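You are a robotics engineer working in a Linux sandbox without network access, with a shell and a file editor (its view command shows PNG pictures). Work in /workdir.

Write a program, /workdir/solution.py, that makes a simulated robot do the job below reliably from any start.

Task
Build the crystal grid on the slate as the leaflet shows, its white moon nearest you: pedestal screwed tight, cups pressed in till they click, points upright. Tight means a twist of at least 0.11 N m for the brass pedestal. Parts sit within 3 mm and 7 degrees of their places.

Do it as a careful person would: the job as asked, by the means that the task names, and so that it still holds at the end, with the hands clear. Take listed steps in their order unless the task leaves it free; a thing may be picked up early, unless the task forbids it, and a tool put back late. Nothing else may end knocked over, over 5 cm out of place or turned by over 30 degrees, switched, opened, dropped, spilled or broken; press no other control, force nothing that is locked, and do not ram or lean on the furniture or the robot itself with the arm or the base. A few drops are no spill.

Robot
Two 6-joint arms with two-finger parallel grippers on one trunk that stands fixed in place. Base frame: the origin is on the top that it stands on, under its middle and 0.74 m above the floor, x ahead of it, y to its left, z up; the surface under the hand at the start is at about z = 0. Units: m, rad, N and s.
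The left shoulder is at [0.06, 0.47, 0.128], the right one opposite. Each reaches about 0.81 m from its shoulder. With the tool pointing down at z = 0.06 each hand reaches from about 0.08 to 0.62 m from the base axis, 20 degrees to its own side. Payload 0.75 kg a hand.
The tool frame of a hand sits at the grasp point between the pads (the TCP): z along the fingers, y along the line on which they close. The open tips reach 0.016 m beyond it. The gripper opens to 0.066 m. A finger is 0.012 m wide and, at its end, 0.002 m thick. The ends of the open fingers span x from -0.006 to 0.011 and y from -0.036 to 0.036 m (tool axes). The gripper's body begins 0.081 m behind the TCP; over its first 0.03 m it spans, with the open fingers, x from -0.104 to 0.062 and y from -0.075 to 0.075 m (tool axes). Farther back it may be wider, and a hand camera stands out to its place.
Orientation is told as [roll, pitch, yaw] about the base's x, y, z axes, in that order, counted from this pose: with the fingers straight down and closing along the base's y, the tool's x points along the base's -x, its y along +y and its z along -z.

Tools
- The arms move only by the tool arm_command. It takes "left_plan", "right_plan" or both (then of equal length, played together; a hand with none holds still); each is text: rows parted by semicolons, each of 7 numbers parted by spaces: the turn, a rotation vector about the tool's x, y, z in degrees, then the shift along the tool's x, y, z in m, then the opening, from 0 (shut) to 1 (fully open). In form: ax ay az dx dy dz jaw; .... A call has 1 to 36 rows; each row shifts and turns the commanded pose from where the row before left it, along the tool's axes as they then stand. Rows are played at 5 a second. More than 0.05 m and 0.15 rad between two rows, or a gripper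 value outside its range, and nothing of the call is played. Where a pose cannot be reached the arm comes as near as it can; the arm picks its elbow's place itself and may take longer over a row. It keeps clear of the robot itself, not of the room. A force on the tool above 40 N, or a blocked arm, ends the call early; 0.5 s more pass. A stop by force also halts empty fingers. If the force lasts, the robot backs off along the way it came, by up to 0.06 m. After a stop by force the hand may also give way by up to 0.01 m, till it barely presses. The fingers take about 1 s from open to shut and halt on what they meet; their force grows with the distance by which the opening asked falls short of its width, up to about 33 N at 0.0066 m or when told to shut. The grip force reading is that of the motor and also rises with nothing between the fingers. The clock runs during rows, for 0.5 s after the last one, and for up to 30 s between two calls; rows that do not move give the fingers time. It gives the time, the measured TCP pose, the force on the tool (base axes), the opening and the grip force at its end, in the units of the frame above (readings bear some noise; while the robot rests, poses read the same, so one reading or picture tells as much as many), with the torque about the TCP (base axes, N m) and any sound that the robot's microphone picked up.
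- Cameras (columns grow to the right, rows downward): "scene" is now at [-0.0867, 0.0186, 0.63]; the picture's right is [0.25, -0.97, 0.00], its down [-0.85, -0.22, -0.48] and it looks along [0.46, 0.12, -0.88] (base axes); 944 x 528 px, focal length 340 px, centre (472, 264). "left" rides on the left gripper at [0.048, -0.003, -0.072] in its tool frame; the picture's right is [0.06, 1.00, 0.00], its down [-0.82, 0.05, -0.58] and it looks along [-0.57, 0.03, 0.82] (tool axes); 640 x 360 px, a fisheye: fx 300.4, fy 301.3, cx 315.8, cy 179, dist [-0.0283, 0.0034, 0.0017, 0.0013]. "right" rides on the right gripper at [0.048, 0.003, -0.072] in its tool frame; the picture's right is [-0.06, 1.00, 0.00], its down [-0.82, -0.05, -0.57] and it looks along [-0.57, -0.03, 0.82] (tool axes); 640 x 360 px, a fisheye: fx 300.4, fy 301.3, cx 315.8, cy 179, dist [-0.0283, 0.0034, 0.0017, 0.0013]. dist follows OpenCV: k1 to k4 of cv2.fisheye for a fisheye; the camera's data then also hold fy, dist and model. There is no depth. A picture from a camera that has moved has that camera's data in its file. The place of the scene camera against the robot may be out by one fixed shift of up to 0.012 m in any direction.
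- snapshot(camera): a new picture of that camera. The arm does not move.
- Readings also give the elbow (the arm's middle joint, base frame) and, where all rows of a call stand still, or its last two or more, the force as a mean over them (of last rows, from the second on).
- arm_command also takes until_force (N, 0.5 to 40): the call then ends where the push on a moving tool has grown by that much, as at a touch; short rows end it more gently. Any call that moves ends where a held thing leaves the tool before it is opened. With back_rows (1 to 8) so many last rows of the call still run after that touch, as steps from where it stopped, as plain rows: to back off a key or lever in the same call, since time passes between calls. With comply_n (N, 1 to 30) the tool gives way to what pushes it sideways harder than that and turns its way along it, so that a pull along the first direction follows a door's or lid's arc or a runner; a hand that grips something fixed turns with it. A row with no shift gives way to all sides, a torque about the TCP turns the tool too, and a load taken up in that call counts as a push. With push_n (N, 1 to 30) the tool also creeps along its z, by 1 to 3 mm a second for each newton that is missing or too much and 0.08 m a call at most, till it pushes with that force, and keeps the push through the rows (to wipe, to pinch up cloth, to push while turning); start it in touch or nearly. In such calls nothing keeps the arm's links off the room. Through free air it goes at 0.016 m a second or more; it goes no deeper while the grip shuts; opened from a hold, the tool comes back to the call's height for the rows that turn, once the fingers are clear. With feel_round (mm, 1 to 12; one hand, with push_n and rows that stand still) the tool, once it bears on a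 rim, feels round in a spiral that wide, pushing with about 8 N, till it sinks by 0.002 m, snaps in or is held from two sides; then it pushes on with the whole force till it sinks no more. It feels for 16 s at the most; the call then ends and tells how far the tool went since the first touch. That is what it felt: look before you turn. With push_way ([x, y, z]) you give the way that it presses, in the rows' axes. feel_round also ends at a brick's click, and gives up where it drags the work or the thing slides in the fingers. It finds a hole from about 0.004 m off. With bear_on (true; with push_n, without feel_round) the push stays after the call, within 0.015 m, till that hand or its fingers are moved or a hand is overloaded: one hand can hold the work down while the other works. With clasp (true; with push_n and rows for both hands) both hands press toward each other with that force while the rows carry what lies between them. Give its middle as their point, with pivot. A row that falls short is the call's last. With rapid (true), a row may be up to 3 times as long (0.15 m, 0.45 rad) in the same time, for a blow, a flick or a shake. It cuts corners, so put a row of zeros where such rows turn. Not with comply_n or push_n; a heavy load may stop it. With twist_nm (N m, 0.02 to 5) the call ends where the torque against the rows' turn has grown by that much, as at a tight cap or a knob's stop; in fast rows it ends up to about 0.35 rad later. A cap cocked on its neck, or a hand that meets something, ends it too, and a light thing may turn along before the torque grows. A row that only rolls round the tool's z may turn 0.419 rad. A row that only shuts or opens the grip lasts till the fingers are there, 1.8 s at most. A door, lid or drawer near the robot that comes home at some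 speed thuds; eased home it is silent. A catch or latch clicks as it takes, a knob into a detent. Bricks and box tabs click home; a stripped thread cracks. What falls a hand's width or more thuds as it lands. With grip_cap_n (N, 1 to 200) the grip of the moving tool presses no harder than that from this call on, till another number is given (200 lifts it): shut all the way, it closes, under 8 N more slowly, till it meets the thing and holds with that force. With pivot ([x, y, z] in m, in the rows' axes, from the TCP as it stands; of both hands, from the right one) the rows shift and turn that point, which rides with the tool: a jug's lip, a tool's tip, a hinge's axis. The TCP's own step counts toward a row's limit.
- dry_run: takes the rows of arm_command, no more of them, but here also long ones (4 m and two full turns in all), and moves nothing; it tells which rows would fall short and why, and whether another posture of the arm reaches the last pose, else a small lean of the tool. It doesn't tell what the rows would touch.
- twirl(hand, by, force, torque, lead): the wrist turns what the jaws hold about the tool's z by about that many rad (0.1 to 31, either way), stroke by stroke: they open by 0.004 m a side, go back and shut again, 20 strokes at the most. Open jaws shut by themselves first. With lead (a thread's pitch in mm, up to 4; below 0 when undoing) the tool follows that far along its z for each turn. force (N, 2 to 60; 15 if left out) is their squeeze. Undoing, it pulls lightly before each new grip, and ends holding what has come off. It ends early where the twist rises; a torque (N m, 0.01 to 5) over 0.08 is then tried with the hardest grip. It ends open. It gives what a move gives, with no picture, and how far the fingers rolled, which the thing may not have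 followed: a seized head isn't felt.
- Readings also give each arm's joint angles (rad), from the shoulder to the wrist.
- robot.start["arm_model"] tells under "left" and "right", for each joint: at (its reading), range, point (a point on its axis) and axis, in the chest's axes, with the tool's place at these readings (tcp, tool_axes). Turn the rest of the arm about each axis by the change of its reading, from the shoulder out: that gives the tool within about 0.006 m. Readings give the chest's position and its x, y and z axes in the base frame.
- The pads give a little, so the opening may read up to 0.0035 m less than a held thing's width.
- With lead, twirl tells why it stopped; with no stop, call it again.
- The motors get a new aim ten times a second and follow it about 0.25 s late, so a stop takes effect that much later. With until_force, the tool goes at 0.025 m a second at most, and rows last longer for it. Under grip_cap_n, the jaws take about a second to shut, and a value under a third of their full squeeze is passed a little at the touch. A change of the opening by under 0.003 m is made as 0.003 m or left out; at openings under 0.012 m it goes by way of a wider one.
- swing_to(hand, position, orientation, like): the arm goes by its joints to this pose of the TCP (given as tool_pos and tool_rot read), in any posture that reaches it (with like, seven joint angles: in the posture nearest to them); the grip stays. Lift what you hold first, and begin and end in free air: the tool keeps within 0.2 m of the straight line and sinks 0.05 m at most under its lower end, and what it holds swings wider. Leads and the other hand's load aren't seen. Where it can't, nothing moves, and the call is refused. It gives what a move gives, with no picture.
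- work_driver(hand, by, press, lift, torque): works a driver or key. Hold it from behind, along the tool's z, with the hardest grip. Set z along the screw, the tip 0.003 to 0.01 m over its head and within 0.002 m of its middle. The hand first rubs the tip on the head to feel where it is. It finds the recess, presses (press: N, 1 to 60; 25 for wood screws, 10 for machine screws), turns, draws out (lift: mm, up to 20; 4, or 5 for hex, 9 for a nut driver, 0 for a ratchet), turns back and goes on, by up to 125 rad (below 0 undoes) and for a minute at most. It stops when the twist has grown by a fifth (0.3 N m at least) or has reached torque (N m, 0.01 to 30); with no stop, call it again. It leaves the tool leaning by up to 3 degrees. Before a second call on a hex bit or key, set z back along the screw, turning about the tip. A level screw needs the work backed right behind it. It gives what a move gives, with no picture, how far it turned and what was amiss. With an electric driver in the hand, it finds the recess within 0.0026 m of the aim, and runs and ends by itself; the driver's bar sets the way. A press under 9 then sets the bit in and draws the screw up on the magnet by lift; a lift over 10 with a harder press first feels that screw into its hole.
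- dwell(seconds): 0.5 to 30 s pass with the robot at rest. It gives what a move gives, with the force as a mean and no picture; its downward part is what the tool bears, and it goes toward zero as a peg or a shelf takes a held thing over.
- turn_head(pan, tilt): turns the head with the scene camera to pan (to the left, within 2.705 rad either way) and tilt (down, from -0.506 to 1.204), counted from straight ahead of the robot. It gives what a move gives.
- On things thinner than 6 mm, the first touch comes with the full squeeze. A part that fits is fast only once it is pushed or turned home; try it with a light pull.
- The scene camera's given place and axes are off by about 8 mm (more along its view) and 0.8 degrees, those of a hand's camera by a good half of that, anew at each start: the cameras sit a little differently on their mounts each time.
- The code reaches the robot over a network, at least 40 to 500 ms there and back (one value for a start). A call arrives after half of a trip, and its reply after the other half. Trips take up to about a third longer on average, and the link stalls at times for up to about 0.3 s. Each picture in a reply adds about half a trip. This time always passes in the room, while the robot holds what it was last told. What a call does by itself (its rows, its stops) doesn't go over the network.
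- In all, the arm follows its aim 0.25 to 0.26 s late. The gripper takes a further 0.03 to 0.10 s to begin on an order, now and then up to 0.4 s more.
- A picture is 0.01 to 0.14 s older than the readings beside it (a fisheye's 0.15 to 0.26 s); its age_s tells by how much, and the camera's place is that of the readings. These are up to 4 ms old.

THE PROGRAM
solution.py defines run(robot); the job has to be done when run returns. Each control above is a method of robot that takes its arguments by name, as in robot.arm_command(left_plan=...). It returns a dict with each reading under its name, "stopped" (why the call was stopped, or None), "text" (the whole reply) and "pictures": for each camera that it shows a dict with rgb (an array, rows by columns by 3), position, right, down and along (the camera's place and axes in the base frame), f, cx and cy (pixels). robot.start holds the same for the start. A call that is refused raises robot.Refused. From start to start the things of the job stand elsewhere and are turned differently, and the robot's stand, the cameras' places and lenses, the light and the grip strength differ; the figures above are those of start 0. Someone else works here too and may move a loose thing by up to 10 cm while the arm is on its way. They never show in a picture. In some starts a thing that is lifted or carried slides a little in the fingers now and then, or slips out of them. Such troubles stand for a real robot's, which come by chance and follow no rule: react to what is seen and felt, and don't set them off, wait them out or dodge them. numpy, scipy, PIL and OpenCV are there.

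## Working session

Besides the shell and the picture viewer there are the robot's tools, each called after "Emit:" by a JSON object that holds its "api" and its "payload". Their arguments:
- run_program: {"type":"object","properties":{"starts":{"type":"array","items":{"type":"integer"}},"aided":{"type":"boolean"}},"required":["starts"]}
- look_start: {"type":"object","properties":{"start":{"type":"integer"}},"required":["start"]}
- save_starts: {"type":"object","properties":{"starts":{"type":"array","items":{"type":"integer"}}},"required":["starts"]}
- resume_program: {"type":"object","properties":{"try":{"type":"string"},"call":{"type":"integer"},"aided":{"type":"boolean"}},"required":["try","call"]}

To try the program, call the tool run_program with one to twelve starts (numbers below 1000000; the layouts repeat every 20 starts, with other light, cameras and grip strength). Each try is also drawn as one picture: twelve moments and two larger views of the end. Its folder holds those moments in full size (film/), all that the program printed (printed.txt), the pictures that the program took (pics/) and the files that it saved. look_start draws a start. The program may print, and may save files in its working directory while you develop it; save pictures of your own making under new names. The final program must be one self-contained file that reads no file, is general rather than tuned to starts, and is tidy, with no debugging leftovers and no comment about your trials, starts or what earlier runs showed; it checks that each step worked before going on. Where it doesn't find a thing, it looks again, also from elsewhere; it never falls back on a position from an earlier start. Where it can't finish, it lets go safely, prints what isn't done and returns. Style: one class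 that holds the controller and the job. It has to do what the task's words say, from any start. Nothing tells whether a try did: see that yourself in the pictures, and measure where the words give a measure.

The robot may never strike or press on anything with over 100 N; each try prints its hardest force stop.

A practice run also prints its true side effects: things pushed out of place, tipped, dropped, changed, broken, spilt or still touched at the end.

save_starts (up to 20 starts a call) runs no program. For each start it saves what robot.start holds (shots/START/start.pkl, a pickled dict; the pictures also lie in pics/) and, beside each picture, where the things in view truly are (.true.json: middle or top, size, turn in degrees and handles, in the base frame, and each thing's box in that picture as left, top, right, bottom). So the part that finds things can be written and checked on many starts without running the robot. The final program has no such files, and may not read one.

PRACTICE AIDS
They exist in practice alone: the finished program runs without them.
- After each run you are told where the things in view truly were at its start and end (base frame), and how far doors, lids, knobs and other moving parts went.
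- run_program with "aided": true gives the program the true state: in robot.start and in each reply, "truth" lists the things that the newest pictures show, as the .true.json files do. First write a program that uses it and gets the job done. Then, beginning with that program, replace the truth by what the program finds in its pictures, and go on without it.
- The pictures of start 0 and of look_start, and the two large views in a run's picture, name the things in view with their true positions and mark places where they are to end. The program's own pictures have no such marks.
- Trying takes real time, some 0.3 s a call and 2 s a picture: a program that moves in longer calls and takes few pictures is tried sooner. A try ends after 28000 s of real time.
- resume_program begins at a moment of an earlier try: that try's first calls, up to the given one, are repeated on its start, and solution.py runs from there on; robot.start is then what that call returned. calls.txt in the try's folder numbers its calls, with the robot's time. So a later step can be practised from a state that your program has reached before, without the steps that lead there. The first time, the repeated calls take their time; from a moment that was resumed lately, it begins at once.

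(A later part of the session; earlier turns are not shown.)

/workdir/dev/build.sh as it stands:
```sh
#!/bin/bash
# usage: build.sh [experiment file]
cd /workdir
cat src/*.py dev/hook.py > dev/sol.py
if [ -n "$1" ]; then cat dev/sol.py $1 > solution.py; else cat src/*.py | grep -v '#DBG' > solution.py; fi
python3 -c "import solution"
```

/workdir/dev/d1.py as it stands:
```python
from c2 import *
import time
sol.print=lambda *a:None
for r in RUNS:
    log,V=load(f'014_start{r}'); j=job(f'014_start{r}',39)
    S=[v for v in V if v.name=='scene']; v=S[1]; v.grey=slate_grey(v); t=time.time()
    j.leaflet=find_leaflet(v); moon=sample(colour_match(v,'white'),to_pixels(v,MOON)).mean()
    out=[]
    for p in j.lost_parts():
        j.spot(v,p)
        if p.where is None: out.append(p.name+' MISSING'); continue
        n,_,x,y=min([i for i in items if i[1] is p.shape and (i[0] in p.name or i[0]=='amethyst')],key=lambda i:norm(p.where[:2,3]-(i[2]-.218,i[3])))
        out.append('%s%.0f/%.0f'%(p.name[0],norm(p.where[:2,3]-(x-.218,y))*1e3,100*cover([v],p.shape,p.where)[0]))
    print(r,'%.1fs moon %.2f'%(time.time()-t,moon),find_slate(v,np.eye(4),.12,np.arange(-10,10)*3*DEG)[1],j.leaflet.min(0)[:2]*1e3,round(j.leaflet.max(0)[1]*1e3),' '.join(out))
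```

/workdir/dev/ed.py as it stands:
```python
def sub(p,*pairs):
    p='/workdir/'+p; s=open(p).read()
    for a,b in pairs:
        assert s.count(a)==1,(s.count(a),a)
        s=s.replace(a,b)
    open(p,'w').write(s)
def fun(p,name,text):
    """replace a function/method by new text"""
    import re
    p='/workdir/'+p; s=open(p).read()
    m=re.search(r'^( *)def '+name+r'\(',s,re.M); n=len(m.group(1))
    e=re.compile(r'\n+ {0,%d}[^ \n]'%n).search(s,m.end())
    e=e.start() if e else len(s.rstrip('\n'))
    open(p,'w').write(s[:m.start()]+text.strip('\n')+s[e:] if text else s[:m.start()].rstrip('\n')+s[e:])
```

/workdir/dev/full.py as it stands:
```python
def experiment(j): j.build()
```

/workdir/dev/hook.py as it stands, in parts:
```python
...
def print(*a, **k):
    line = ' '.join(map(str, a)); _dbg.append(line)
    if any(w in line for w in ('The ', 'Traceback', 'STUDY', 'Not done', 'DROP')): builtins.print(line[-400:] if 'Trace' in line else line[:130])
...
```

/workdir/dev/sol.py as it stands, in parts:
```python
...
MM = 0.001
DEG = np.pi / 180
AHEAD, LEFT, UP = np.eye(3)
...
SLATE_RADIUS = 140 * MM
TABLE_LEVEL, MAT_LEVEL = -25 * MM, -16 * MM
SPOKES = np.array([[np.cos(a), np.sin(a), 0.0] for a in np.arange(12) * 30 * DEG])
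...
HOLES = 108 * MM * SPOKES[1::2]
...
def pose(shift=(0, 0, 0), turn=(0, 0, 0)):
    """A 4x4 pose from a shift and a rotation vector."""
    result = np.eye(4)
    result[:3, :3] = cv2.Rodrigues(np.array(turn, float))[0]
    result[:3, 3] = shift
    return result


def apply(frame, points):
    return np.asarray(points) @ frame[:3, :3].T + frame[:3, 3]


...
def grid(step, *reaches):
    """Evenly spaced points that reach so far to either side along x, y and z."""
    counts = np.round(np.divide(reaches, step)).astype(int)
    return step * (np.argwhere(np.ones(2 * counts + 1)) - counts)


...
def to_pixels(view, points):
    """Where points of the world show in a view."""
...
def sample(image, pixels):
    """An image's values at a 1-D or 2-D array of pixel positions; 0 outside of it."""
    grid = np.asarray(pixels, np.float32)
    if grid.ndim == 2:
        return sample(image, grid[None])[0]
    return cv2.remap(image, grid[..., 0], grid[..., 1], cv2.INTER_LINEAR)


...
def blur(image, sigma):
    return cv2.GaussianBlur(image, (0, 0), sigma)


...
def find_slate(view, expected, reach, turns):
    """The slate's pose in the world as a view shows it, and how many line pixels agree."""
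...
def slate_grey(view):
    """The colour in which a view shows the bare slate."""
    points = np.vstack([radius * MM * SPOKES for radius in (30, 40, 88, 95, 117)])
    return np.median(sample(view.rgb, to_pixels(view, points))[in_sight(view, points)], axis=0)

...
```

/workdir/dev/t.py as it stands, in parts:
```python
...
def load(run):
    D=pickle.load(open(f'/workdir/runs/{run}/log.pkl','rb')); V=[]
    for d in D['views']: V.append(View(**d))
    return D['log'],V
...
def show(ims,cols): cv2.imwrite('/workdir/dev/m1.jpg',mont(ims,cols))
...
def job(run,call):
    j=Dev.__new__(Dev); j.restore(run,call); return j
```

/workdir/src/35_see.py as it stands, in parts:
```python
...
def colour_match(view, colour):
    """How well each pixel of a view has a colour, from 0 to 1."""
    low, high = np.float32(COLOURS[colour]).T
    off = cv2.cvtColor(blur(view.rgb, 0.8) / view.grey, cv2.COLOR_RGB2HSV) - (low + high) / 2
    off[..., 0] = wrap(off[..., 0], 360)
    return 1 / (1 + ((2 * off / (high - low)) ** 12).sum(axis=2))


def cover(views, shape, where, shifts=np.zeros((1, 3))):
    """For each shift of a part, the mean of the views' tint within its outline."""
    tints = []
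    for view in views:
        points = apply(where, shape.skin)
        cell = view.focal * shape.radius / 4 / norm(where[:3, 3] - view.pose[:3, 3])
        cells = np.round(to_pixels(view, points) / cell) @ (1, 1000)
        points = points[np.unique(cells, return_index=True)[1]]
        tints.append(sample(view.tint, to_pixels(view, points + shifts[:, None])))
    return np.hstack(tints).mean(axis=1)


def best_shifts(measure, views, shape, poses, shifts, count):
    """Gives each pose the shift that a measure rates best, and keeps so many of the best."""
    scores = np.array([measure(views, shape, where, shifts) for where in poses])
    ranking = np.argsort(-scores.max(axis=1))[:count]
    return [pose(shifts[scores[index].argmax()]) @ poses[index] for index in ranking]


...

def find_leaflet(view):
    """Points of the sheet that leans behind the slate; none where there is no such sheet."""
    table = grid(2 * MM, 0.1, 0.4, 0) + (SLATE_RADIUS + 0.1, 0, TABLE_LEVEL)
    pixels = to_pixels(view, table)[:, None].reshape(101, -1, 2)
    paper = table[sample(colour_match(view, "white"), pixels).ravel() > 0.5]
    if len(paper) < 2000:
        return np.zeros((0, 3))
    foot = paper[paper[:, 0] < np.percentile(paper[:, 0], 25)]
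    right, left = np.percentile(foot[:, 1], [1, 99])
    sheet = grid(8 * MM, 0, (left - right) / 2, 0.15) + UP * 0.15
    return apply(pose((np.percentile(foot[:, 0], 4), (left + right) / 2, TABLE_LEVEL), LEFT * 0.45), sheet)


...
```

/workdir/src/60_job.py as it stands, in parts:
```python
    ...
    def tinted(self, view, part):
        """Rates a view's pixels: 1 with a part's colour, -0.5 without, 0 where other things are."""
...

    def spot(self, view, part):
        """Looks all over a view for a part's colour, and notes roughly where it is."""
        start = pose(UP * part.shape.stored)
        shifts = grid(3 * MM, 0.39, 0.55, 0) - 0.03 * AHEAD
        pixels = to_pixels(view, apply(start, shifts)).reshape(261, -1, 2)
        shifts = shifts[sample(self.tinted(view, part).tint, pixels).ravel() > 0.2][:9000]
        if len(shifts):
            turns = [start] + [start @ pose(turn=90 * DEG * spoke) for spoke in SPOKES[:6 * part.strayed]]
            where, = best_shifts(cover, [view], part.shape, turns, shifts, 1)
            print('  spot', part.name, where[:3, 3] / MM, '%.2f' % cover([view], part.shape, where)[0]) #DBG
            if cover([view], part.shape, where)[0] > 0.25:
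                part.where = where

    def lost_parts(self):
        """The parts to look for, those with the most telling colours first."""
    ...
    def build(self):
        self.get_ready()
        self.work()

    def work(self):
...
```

View /workdir/dev/m1.jpg

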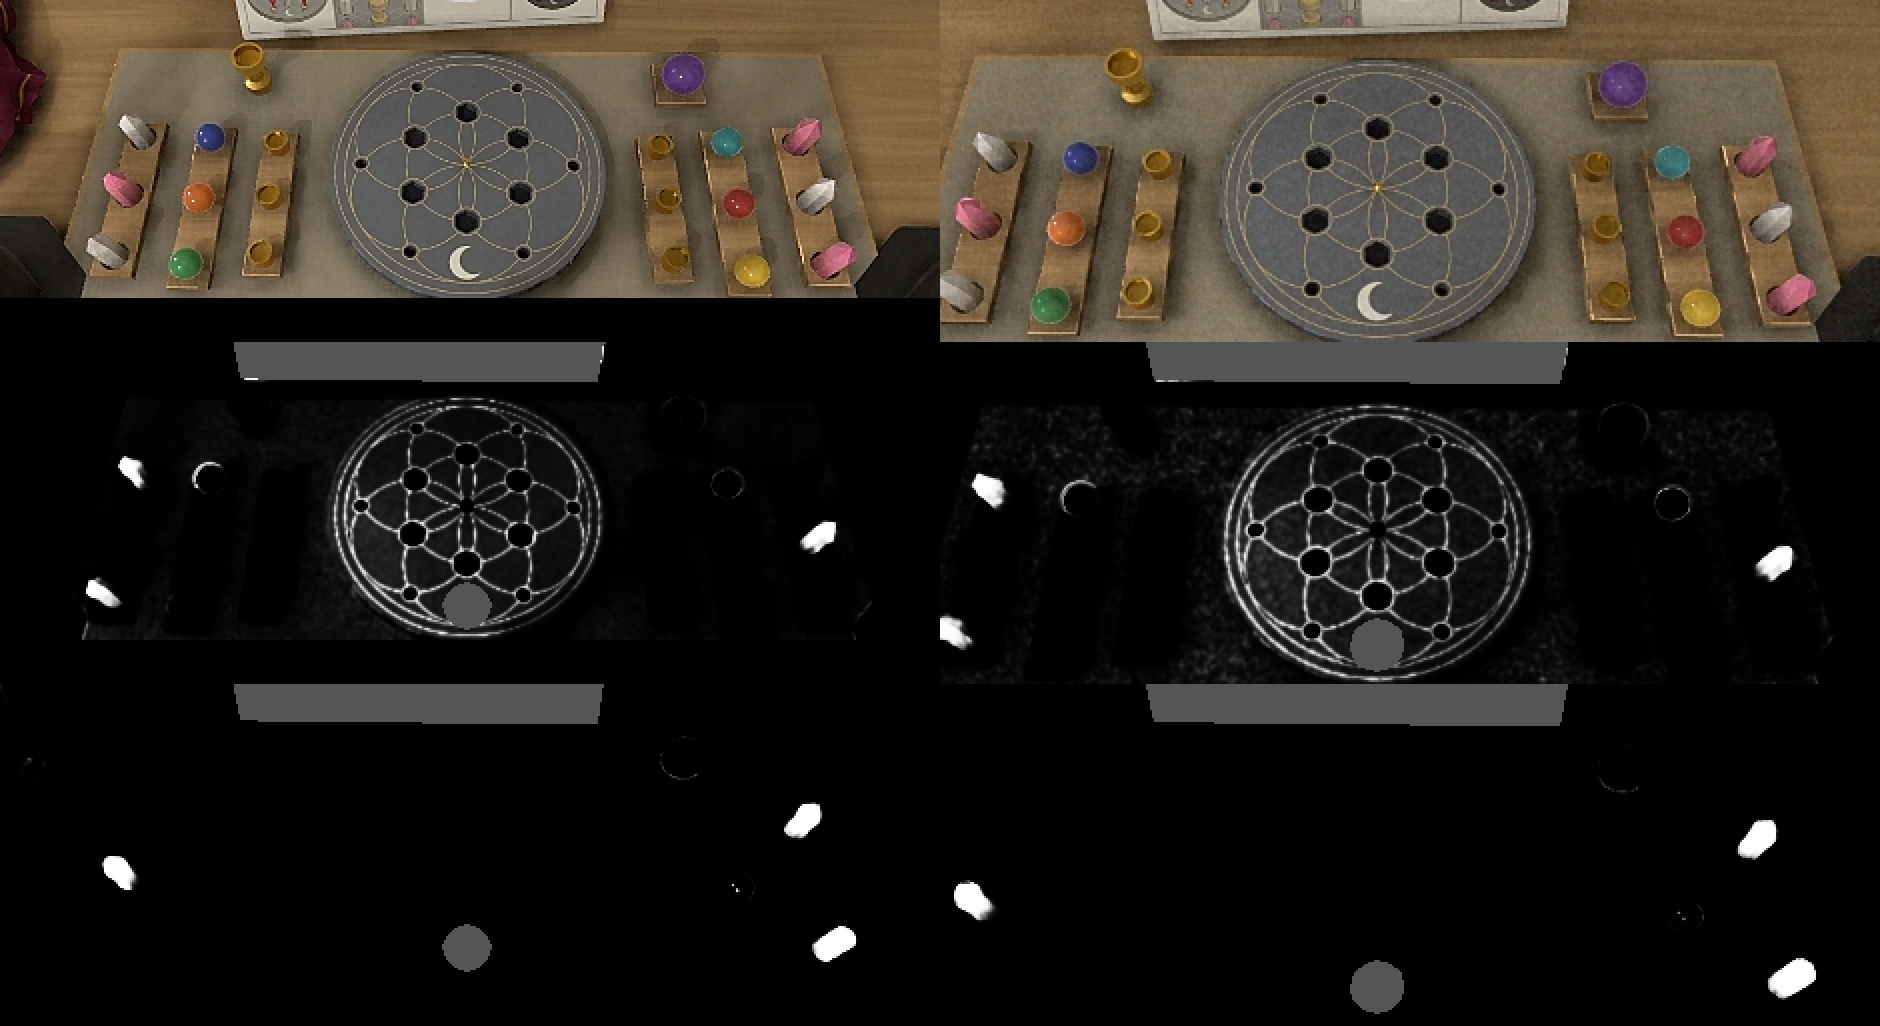

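```bash
cd /workdir/dev && python3 - <<'E'
from ed import *
sub('src/35_see.py',('blur(view.rgb, 0.8) / view.grey','cv2.medianBlur(view.rgb, 5) / view.grey'))
fun('src/35_see.py','find_leaflet','''
def from_above(view, image, level):
    """A level grid of points over the table, and the values that an image of a view has there."""
    points = (grid(2 * MM, 0.39, 0.55, 0) + (-0.03, 0, level)).reshape(391, -1, 3)
    return points, sample(image, to_pixels(view, points))


def find_blobs(view, shape):
    """The places, best first, where a view's tint shows a patch as large as a part."""
    points, tint = from_above(view, view.tint, shape.stored)
    patches = blur(tint, shape.radius / MM / 3) - blur(tint, shape.radius / MM * 1.5)
    peaks = (patches == cv2.dilate(patches, np.ones((11, 11)))) & (patches > 0.2)
    return points[peaks][np.argsort(-patches[peaks])[:8]]


def find_leaflet(view):
    """Points of the sheet that leans behind the slate; none where there is no such sheet."""
    points, white = from_above(view, colour_match(view, "white"), TABLE_LEVEL)
    paper = points[(white > 0.5) & (points[..., 0] > SLATE_RADIUS)]
    if len(paper) < 2000:
        return np.zeros((0, 3))
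    foot = paper[paper[:, 0] < np.percentile(paper[:, 0], 20)]
    right, left = np.percentile(foot[:, 1], [1, 99])
    sheet = grid(8 * MM, 0, (left - right) / 2 + 0.02, 0.15) + UP * 0.15
    return apply(pose((np.percentile(foot[:, 0], 2), (left + right) / 2, TABLE_LEVEL), LEFT * 0.45), sheet)
''')
fun('src/60_job.py','spot','''
    def spot(self, view, part):
        """Looks all over a view for a part's colour and size, and notes roughly where it is."""
        shape = part.shape
        turns = [0 * UP] + [90 * DEG * spoke for spoke in SPOKES[:6] if part.strayed]
        poses = [pose(blob, turn) for blob in find_blobs(self.tinted(view, part), shape) for turn in turns]
        if poses:
            bare = part.strayed | (shape.skin[:, 2] > shape.rack - shape.stored + 3 * MM)
            shown = SimpleNamespace(skin=shape.skin[bare], radius=shape.radius)
            where, = best_shifts(cover, [view], shown, poses, grid(2 * MM, 16 * MM, 16 * MM, 0), 1)
            print('  spot', part.name, where[:3, 3] / MM, len(poses), '%.2f' % cover([view], shown, where)[0]); self.sc = cover([view], shown, where)[0] #DBG
            if cover([view], shown, where)[0] > 0.1:
                part.where = where
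''')
sub('dev/d1.py',('100*cover([v],p.shape,p.where)[0]','100*j.sc'),("find_slate(v,np.eye(4),.12,np.arange(-10,10)*3*DEG)[1],j.leaflet.min(0)[:2]*1e3,round(j.leaflet.max(0)[1]*1e3),",""),
("    print(r,","""    for k in (0,1,7,8,13,14,15,16,17,18,19):
        p=SimpleNamespace(**{**vars(j.parts[k]),'where':None,'strayed':True}); j.sc=None; j.spot(v,p)
        if j.sc is not None and j.sc>0: out.append('FP %s %.2f %s'%(p.name,j.sc,p.where is not None and p.where[:2,3]*1e3))
    print(r,"""))
E
./build.sh dev/full.py; python3 d1.py
```

```text
0 6.4s moon 0.31 p4/89 w2/55 p6/87 w390/36 p3/60 w0/27 y1/78 o1/81 r2/58 b3/51 t3/57 g2/57 p2/67 b4/61 b1/77 b1/74 b2/73 b1/66 b3/60 b2/50 FP white point 0.06 False
1 6.5s moon 0.34 p4/90 w2/62 p6/81 w0/33 p1/73 w0/29 y1/83 o1/74 r2/63 b2/44 t2/56 g2/58 p5/58 b2/44 b1/62 b2/62 b1/59 b2/55 b2/55 b3/53 FP pink point 0.03 False FP white point 0.04 False
2 6.6s moon 0.32 p4/91 w2/58 p4/83 w0/31 p3/68 w0/23 y1/72 o1/82 r2/59 b4/49 t2/60 g4/57 p4/63 b2/58 b1/68 b1/68 b2/65 b2/62 b3/57 b4/52
3 6.6s moon 0.32 p4/90 w2/67 p6/81 w389/61 p1/62 w0/27 y1/80 o1/82 r2/57 b4/44 t4/43 g2/58 p4/53 b2/51 b1/72 b1/69 b2/64 b1/66 b3/53 b1/56 FP white point 0.11 [ 36. 346.]
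4 6.8s moon 0.30 p3/83 w1/65 p3/84 w390/52 p3/57 w0/32 y1/84 o2/79 r2/61 b4/45 t4/57 g2/57 p1/68 b2/56 b2/80 b1/65 b3/59 b2/64 b1/58 b4/50 FP brass cup 0.00 False FP white point 0.13 [-412.   66.]
6 6.7s moon 0.34 p3/89 w2/69 p3/83 w0/27 p1/70 w0/26 y1/85 o1/88 r2/69 b4/49 t3/61 g2/61 p2/65 b2/58 b1/74 b3/70 b2/63 b1/70 b1/68 b1/53
7 6.8s moon 0.33 p3/90 w2/69 p3/85 w0/29 p1/70 w4/23 y1/82 o1/88 r2/60 b4/58 t3/61 g4/64 p2/71 b4/60 b1/81 b1/78 b1/78 b3/75 b2/68 b3/65
8 6.3s moon 0.32 p4/89 w401/68 p3/81 w4/59 p1/68 w0/24 y1/84 o1/90 r2/60 b4/52 t1/63 g4/57 p5/62 b4/50 b1/74 b1/73 b1/66 b3/57 b3/61 b4/61 FP brass cup 0.00 False FP white point 0.12 [-430. -286.]
9 6.9s moon 0.34 p3/89 w3/50 p3/80 w6/35 p2/58 w0/31 y1/88 o1/76 r2/62 b5/47 t2/57 g2/62 p2/59 b2/61 b2/77 b2/70 b1/66 b2/72 b2/62 b1/50 FP brass cup 0.04 False
11 6.8s moon 0.37 p3/90 w2/65 p6/84 w0/34 p2/71 w0/23 y1/72 o1/83 r2/62 b4/42 t2/53 g3/58 p2/59 b2/54 b2/74 b1/68 b3/63 b1/73 b1/60 b2/61 FP brass cup 0.01 False
16 6.6s moon 0.36 p3/87 w394/75 p6/82 w1/60 p1/69 w390/46 y1/84 o2/60 r2/57 b4/39 t4/46 g4/56 p4/58 b4/42 b2/66 b1/65 b1/60 b2/49 b3/46 b3/44 FP brass cup 0.00 False FP pink point 0.12 [120. 566.] FP white point 0.30 [-420.  454.]
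```

```bash
cd /workdir/dev && cat > d2.py <<'E'
from c2 import *
ims=[]
for r in (3,16):
    log,V=load(f'014_start{r}'); j=job(f'014_start{r}',39)
    S=[v for v in V if v.name=='scene']; v=S[1]; v.grey=slate_grey(v); j.leaflet=find_leaflet(v)
    t=j.tinted(v,j.parts[8]).tint.copy()
    for k in (8,10,12): j.spot(v,j.parts[k])
    for im in (v.rgb/v.grey*90,np.dstack([(t+.5)*170]*3)):
        ims.append(np.clip(from_above(v,im,0.0135)[1],0,255).astype(np.uint8)[::-1,::-1,::-1])
show(ims,2)
E
python3 d2.py
```

```text
  spot white point [ -36.  -338.    13.5] 8 0.67
  spot white point [-422.  -298.    13.5] 8 0.61
  spot white point [-100.   340.    13.5] 8 0.27
  spot white point [-426.  -294.    13.5] 8 0.75
  spot white point [ -36.  -340.    13.5] 8 0.60
  spot white point [-418.   566.    13.5] 8 0.46
```

View /workdir/dev/m1.jpg

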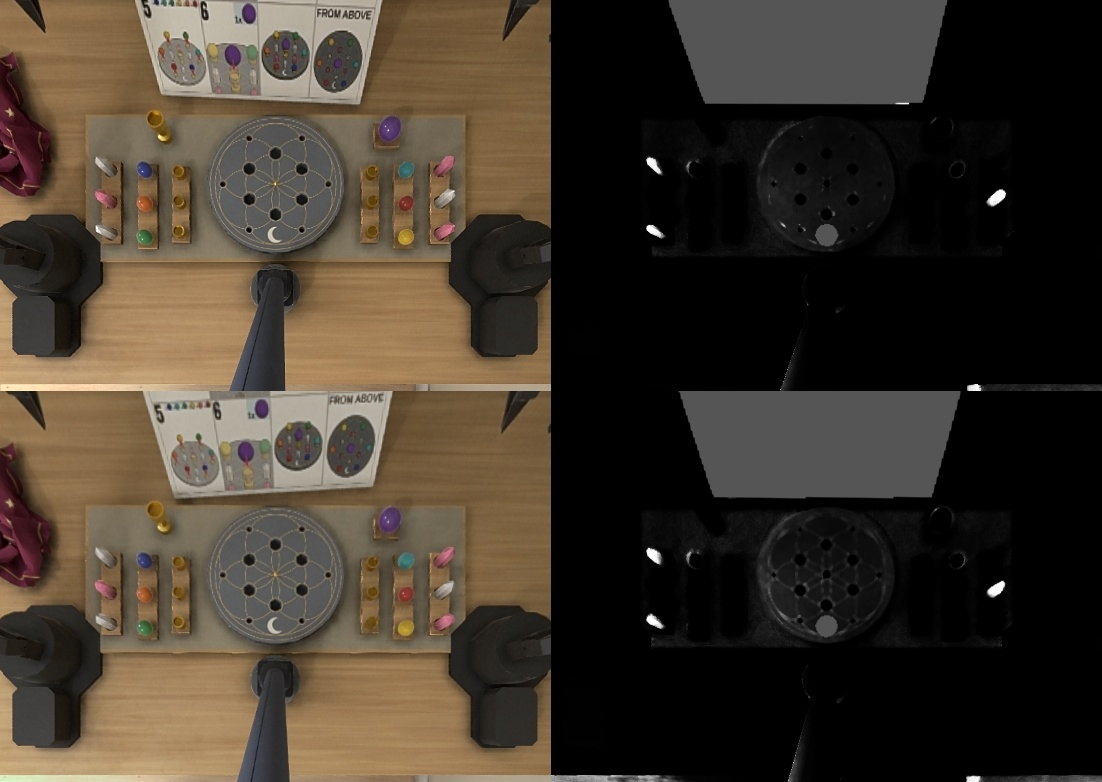

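```bash
cd /workdir/dev && python3 - <<'E'
from ed import *
sub('src/35_see.py',('(grid(2 * MM, 0.39, 0.55, 0) + (-0.03, 0, level)).reshape(391, -1, 3)','(grid(2 * MM, 0.36, 0.52, 0) + UP * level).reshape(361, -1, 3)'),
 ('points = apply(where, shape.skin)\n','points = apply(where, 0.9 * shape.skin)\n'))
sub('src/60_job.py',('where)[0] > 0.1:\n                part.where','where)[0] > 0.15:\n                part.where'))
E
./build.sh dev/full.py; python3 d1.py | cut -c1-210
```

```text
0 6.4s moon 0.31 p3/98 w4/71 p2/94 w3/40 p2/76 w2/35 y1/97 o1/98 r1/85 b1/81 t1/76 g1/87 p1/95 b3/77 b1/93 b2/88 b1/87 b1/86 b1/76 b2/77
1 6.4s moon 0.34 p0/98 w2/83 p4/93 w4/45 p1/87 w2/44 y1/99 o1/93 r1/88 b1/66 t1/82 g1/88 p1/90 b1/70 b1/81 b2/74 b1/73 b1/82 b1/73 b2/69
2 6.4s moon 0.32 p0/99 w1/80 p3/96 w2/45 p2/89 w2/37 y1/94 o1/97 r1/85 b1/73 t1/85 g1/89 p1/98 b1/72 b1/84 b1/83 b2/82 b1/81 b1/68 b1/73
3 5.8s moon 0.32 p4/98 w1/85 p3/91 w3/39 p2/81 w3/36 y1/98 o2/96 r1/81 b1/70 t1/67 g1/85 p1/88 b3/67 b1/86 b2/83 b1/86 b1/82 b2/76 b1/71
4 5.9s moon 0.30 p0/96 w1/82 p2/93 w2/48 p2/77 w2/38 y1/98 o2/93 r1/86 b1/68 t1/81 g1/87 p1/96 b3/72 b1/95 b2/79 b2/77 b1/77 b1/72 b2/71 FP brass cup 0.00 False
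6 7.1s moon 0.34 p3/98 w1/85 p4/91 w2/43 p2/90 w3/38 y1/98 o1/98 r1/93 b1/81 t1/85 g1/91 p1/97 b1/78 b2/79 b1/86 b1/84 b1/85 b1/84 b1/74
7 7.1s moon 0.33 p0/99 w1/89 p3/95 w2/47 p2/86 w3/41 y1/100 o1/100 r1/93 b1/88 t1/86 g1/96 p1/97 b1/76 b1/93 b1/90 b1/90 b1/85 b1/79 b1/80
8 6.7s moon 0.32 p4/97 w4/79 p3/93 w0/35 p2/87 w2/30 y1/98 o1/98 r1/88 b2/78 t1/89 g1/90 p1/92 b1/70 b1/86 b4/82 b1/83 b1/82 b2/80 b2/81 FP brass cup 0.00 False
9 6.3s moon 0.34 p3/98 w1/71 p2/92 w3/54 p1/74 w2/48 y1/99 o2/92 r1/88 b1/76 t1/85 g1/93 p1/96 b3/72 b2/90 b1/90 b2/90 b2/84 b1/81 b1/77 FP brass cup 0.05 False
11 6.0s moon 0.37 p7/97 w1/85 p3/93 w2/49 p2/87 w2/39 y1/90 o1/97 r1/86 b2/66 t1/83 g1/90 p1/95 b1/73 b2/89 b1/90 b1/88 b2/80 b1/78 b1/81 FP brass cup 0.02 False FP pink point 0.08 False
16 5.6s moon 0.36 p3/97 w1/78 p3/93 w4/52 p2/83 w2/50 y1/99 o1/81 r1/81 b1/60 t1/71 g1/80 p1/84 b2/60 b1/83 b1/84 b2/75 b1/68 b1/72 b1/67 FP brass cup 0.01 False FP pink point 0.06 False
```

Emit:
{"api": "run_program", "payload": {"starts": [0], "aided": true}}

```text
start 0: the program ran to its end; ended at 94 s after 48 calls; force stops 0; side effects: grid pedestal is still touched; picture: runs/016_start0/film.png
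truly, at the start (base frame, m): amethyst ball middle [0.323, -0.23, 0.036], turned 90.0 degrees; red stone ball middle [0.176, -0.265, 0.03], turned 90.0 degrees; milky quartz point middle [0.118, 0.34, 0.039], turned 98.0 degrees; orange stone ball middle [0.176, 0.265, 0.03], turned 90.0 degrees; pink calcite point middle [0.183, 0.34, 0.039], turned 115.0 degrees; yellow stone ball middle [0.108, -0.265, 0.03], turned 90.0 degrees; milky quartz point middle [0.248, 0.34, 0.039], turned 132.0 degrees; green stone ball middle [0.108, 0.265, 0.03], turned 90.0 degrees; pink calcite point middle [0.118, -0.34, 0.039], turned 149.0 degrees; teal stone ball middle [0.244, -0.265, 0.03], turned 90.0 degrees; milky quartz point middle [0.183, -0.34, 0.039], turned 166.0 degrees; blue stone ball middle [0.244, 0.265, 0.03], turned 90.0 degrees; pink calcite point middle [0.248, -0.34, 0.039], turned -177.0 degrees; brass pedestal middle [0.323, 0.23, 0.037], turned 90.0 degrees; brass cup middle [0.118, 0.195, 0.025], turned 90.0 degrees; brass cup middle [0.178, 0.195, 0.025], turned 90.0 degrees
truly, at the end (base frame, m): amethyst ball middle [0.323, -0.23, 0.036], turned 90.0 degrees; red stone ball middle [0.176, -0.265, 0.03], turned 90.0 degrees; milky quartz point middle [0.118, 0.34, 0.039], turned 98.0 degrees; orange stone ball middle [0.176, 0.265, 0.03], turned 90.0 degrees; pink calcite point middle [0.183, 0.34, 0.039], turned 115.0 degrees; yellow stone ball middle [0.108, -0.265, 0.03], turned 90.0 degrees; milky quartz point middle [0.248, 0.34, 0.039], turned 132.0 degrees; green stone ball middle [0.108, 0.265, 0.03], turned 90.0 degrees; pink calcite point middle [0.118, -0.34, 0.039], turned 149.0 degrees; teal stone ball middle [0.244, -0.265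, 0.03], turned 90.0 degrees; milky quartz point middle [0.183, -0.34, 0.039], turned 166.0 degrees; blue stone ball middle [0.244, 0.265, 0.03], turned 90.0 degrees; pink calcite point middle [0.248, -0.34, 0.039], turned -177.0 degrees; brass pedestal middle [0.218, 0.003, 0.079], turned 60.0 degrees; brass cup middle [0.118, 0.195, 0.025], turned 90.0 degrees; brass cup middle [0.178, 0.195, 0.025], turned 90.0 degrees
1221, in install
    goal = self.line_up(arm)
  File "solution.py", line 1111, in line_up
    if not self.track_slate(view):
           ~~~~~~~~~~~~~~~~^^^^^^
  File "solution.py", line 886, in track_slate
    seen = agreeing > (500 if view.bend else 250)
                              ^^^^^^^^^
ValueError: The truth value of an array with more than one element is ambiguous. Use a.any() or a.all()
```

```bash
cd /workdir/dev && python3 - <<'E'
from ed import *
sub('src/60_job.py',('''        seen = agreeing > (500 if view.bend else 250)
        if seen and (view.bend or norm(apply(slate, HOLES) - apply(self.slate, HOLES), axis=1).max() > 8 * MM):''','''        by_hand = view.tool is not None
        seen = agreeing > (500 if by_hand else 250)
        if seen and (by_hand or np.abs(apply(slate, HOLES) - apply(self.slate, HOLES)).max() > 8 * MM):'''))
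E
cat > res.sh <<'E'
#!/bin/bash
# res.sh run call [extra experiment file]
cd /workdir; (echo "RESUME = ('$1', $2)"; echo "def experiment(j): j.work()"; [ -n "$3" ] && cat $3) > dev/res.py; dev/build.sh dev/res.py
E
chmod +x res.sh; ./res.sh 016_start0 39; grep -v spot ../runs/016_start0/dbg.txt | head -40 | cut -c1-170
```

```text
1354 [225.4 -22.9  12.2]
leaflet [ 179.1 -175.   -26.8] [311.4 289.  246.9]
left 4177 [-19.   28.6   2.5  -0.9   5.1   1.7] 4
left 3100 [ 6.7 -6.2  1.5  0.4 -0.8 -0. ] 7
left 3834 [-3.1  1.  -0.2 -0.1 -0.1  0. ] 9
left 3900 [-0.3  0.  -0.3  0.   0.1  0.1] 13
left 3126 [ 0.5 -0.3  0.1  0.  -0.1  0. ] 19
left 3069 [-0.5  0.3 -0.6  0.   0.2 -0.1] 32
left 1645 [-0.1 -0.5  0.1  0.   0.  -0. ] 37
left 1675 [-0.5  0.2 -0.3  0.1  0.1 -0. ] 42
right 3323 [-3.6 18.7  2.1 -1.3  1.9 -0.3] 1
right 3257 [ 2.4 -1.4  1.6  0.4  0.4 -0.1] 2
right 3952 [-0.3  0.2  0.2  0.1 -0.1 -0.1] 6
right 4034 [-0.5 -0.3  0.  -0.   0.1  0. ] 11
right 3252 [-0.3  0.6 -0.   0.   0.   0. ] 17
right 3256 [-0.1 -0.1 -0.   0.1  0.1  0. ] 19
right 1612 [-0.1  0.1  0.4  0.1 -0.1  0. ] 27
right 1608 [-0.  -0.2 -0.2 -0.  -0.   0. ] 29
  slate [ 0. -0. -0.  0.  0.  0.] 1351
== brass pedestal 39
  choose 0.03 of 0.03 lean 0 yaw 6
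  far  [-0.5  0.1  0.   0.   0.1 -0. ] 0.70 0.88
  choose 0.03 of 0.03 lean 0 yaw -4
  grip pitch 0 cost 0.00
  near [-0.1 -0.2  0.3  0.1  0.  -0.1] 0.74
  44    87s at grasp [-0.2  0.2  0.2  0.   0.  -0.1] F [1.3, 0.0, 2.3] -0.03 w 51.9 0.0
  45    89s gripped [-0.3  0.3 -1.8  0.   0.  -0.1] F [1.0, -1.1, 5.2] -0.02 w 31.2 32.9
  choose 0.02 of 0.02 lean 0 yaw -4
  held [ -1.    0.  -22.2] -> [-0.1  0.   0.1  0.1 -0.2 -0. ] 0.62 | [-0.1  0.   0.1  0.1 -0.2 -0. ] 0.62 w 31.2 
  slate [-0.1  0.1  0.  -0.1 -0.1 -0. ] 2757
Traceback (most recent call last):
  File "solution.py", line 1380, in run
    try: experiment(job)
         ~~~~~~~~~~^^^^^
  File "solution.py", line 1384, in experiment
    def experiment(j): j.build()
                       ~~~~~~~^^
  File "solution.py", line 1305, in build
    self.work()
    ~~~~~~~~~^^
```

Emit:
{"api": "resume_program", "payload": {"try": "016_start0", "call": 39, "aided": true}}

```text
start 0: the program ran to its end; ended at 888 s after 550 calls; force stops 0; side effects: none; picture: runs/017_start0/film.png
truly, at the start (base frame, m): amethyst ball middle [0.323, -0.23, 0.036], turned 90.0 degrees; red stone ball middle [0.176, -0.265, 0.03], turned 90.0 degrees; milky quartz point middle [0.118, 0.34, 0.039], turned 98.0 degrees; orange stone ball middle [0.176, 0.265, 0.03], turned 90.0 degrees; pink calcite point middle [0.183, 0.34, 0.039], turned 115.0 degrees; yellow stone ball middle [0.108, -0.265, 0.03], turned 90.0 degrees; milky quartz point middle [0.248, 0.34, 0.039], turned 132.0 degrees; green stone ball middle [0.108, 0.265, 0.03], turned 90.0 degrees; pink calcite point middle [0.118, -0.34, 0.039], turned 149.0 degrees; teal stone ball middle [0.244, -0.265, 0.03], turned 90.0 degrees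; milky quartz point middle [0.183, -0.34, 0.039], turned 166.0 degrees; blue stone ball middle [0.244, 0.265, 0.03], turned 90.0 degrees; pink calcite point middle [0.248, -0.34, 0.039], turned -177.0 degrees; brass pedestal middle [0.323, 0.23, 0.037], turned 90.0 degrees; brass cup middle [0.118, 0.195, 0.025], turned 90.0 degrees; brass cup middle [0.178, 0.195, 0.025], turned 90.0 degrees
truly, at the end (base frame, m): amethyst ball middle [0.219, -0.001, 0.097], turned 120.0 degrees; red stone ball middle [0.125, 0.053, 0.052], turned 105.0 degrees; milky quartz point middle [0.157, -0.001, 0.042], turned 90.0 degrees; orange stone ball middle [0.219, 0.107, 0.052], turned 90.0 degrees; pink calcite point middle [0.187, 0.052, 0.042], turned 90.0 degrees; yellow stone ball middle [0.312, 0.053, 0.052], turned 75.0 degrees; milky quartz point middle [0.25, 0.052, 0.042], turned 90.0 degrees; green stone ball middle [0.312, -0.055, 0.052], turned 105.0 degrees; pink calcite point middle [0.188, -0.055, 0.042], turned 150.0 degrees; teal stone ball middle [0.218, -0.109, 0.052], turned 106.0 degrees; milky quartz point middle [0.249, -0.054, 0.042], turned -150.0 degrees; blue stone ball middle [0.125, -0.055, 0.052], turned 59.0 degrees; pink calcite point middle [0.28, -0.001, 0.042], turned -150.0 degrees; brass pedestal middle [0.219, -0.001, 0.053], turned 46.0 degrees; brass cup middle [0.219, 0.107, 0.028], turned 90.0 degrees; brass cup middle [0.312, 0.053, 0.028], turned 90.0 degrees
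The white point: it does not go into its seat.
```

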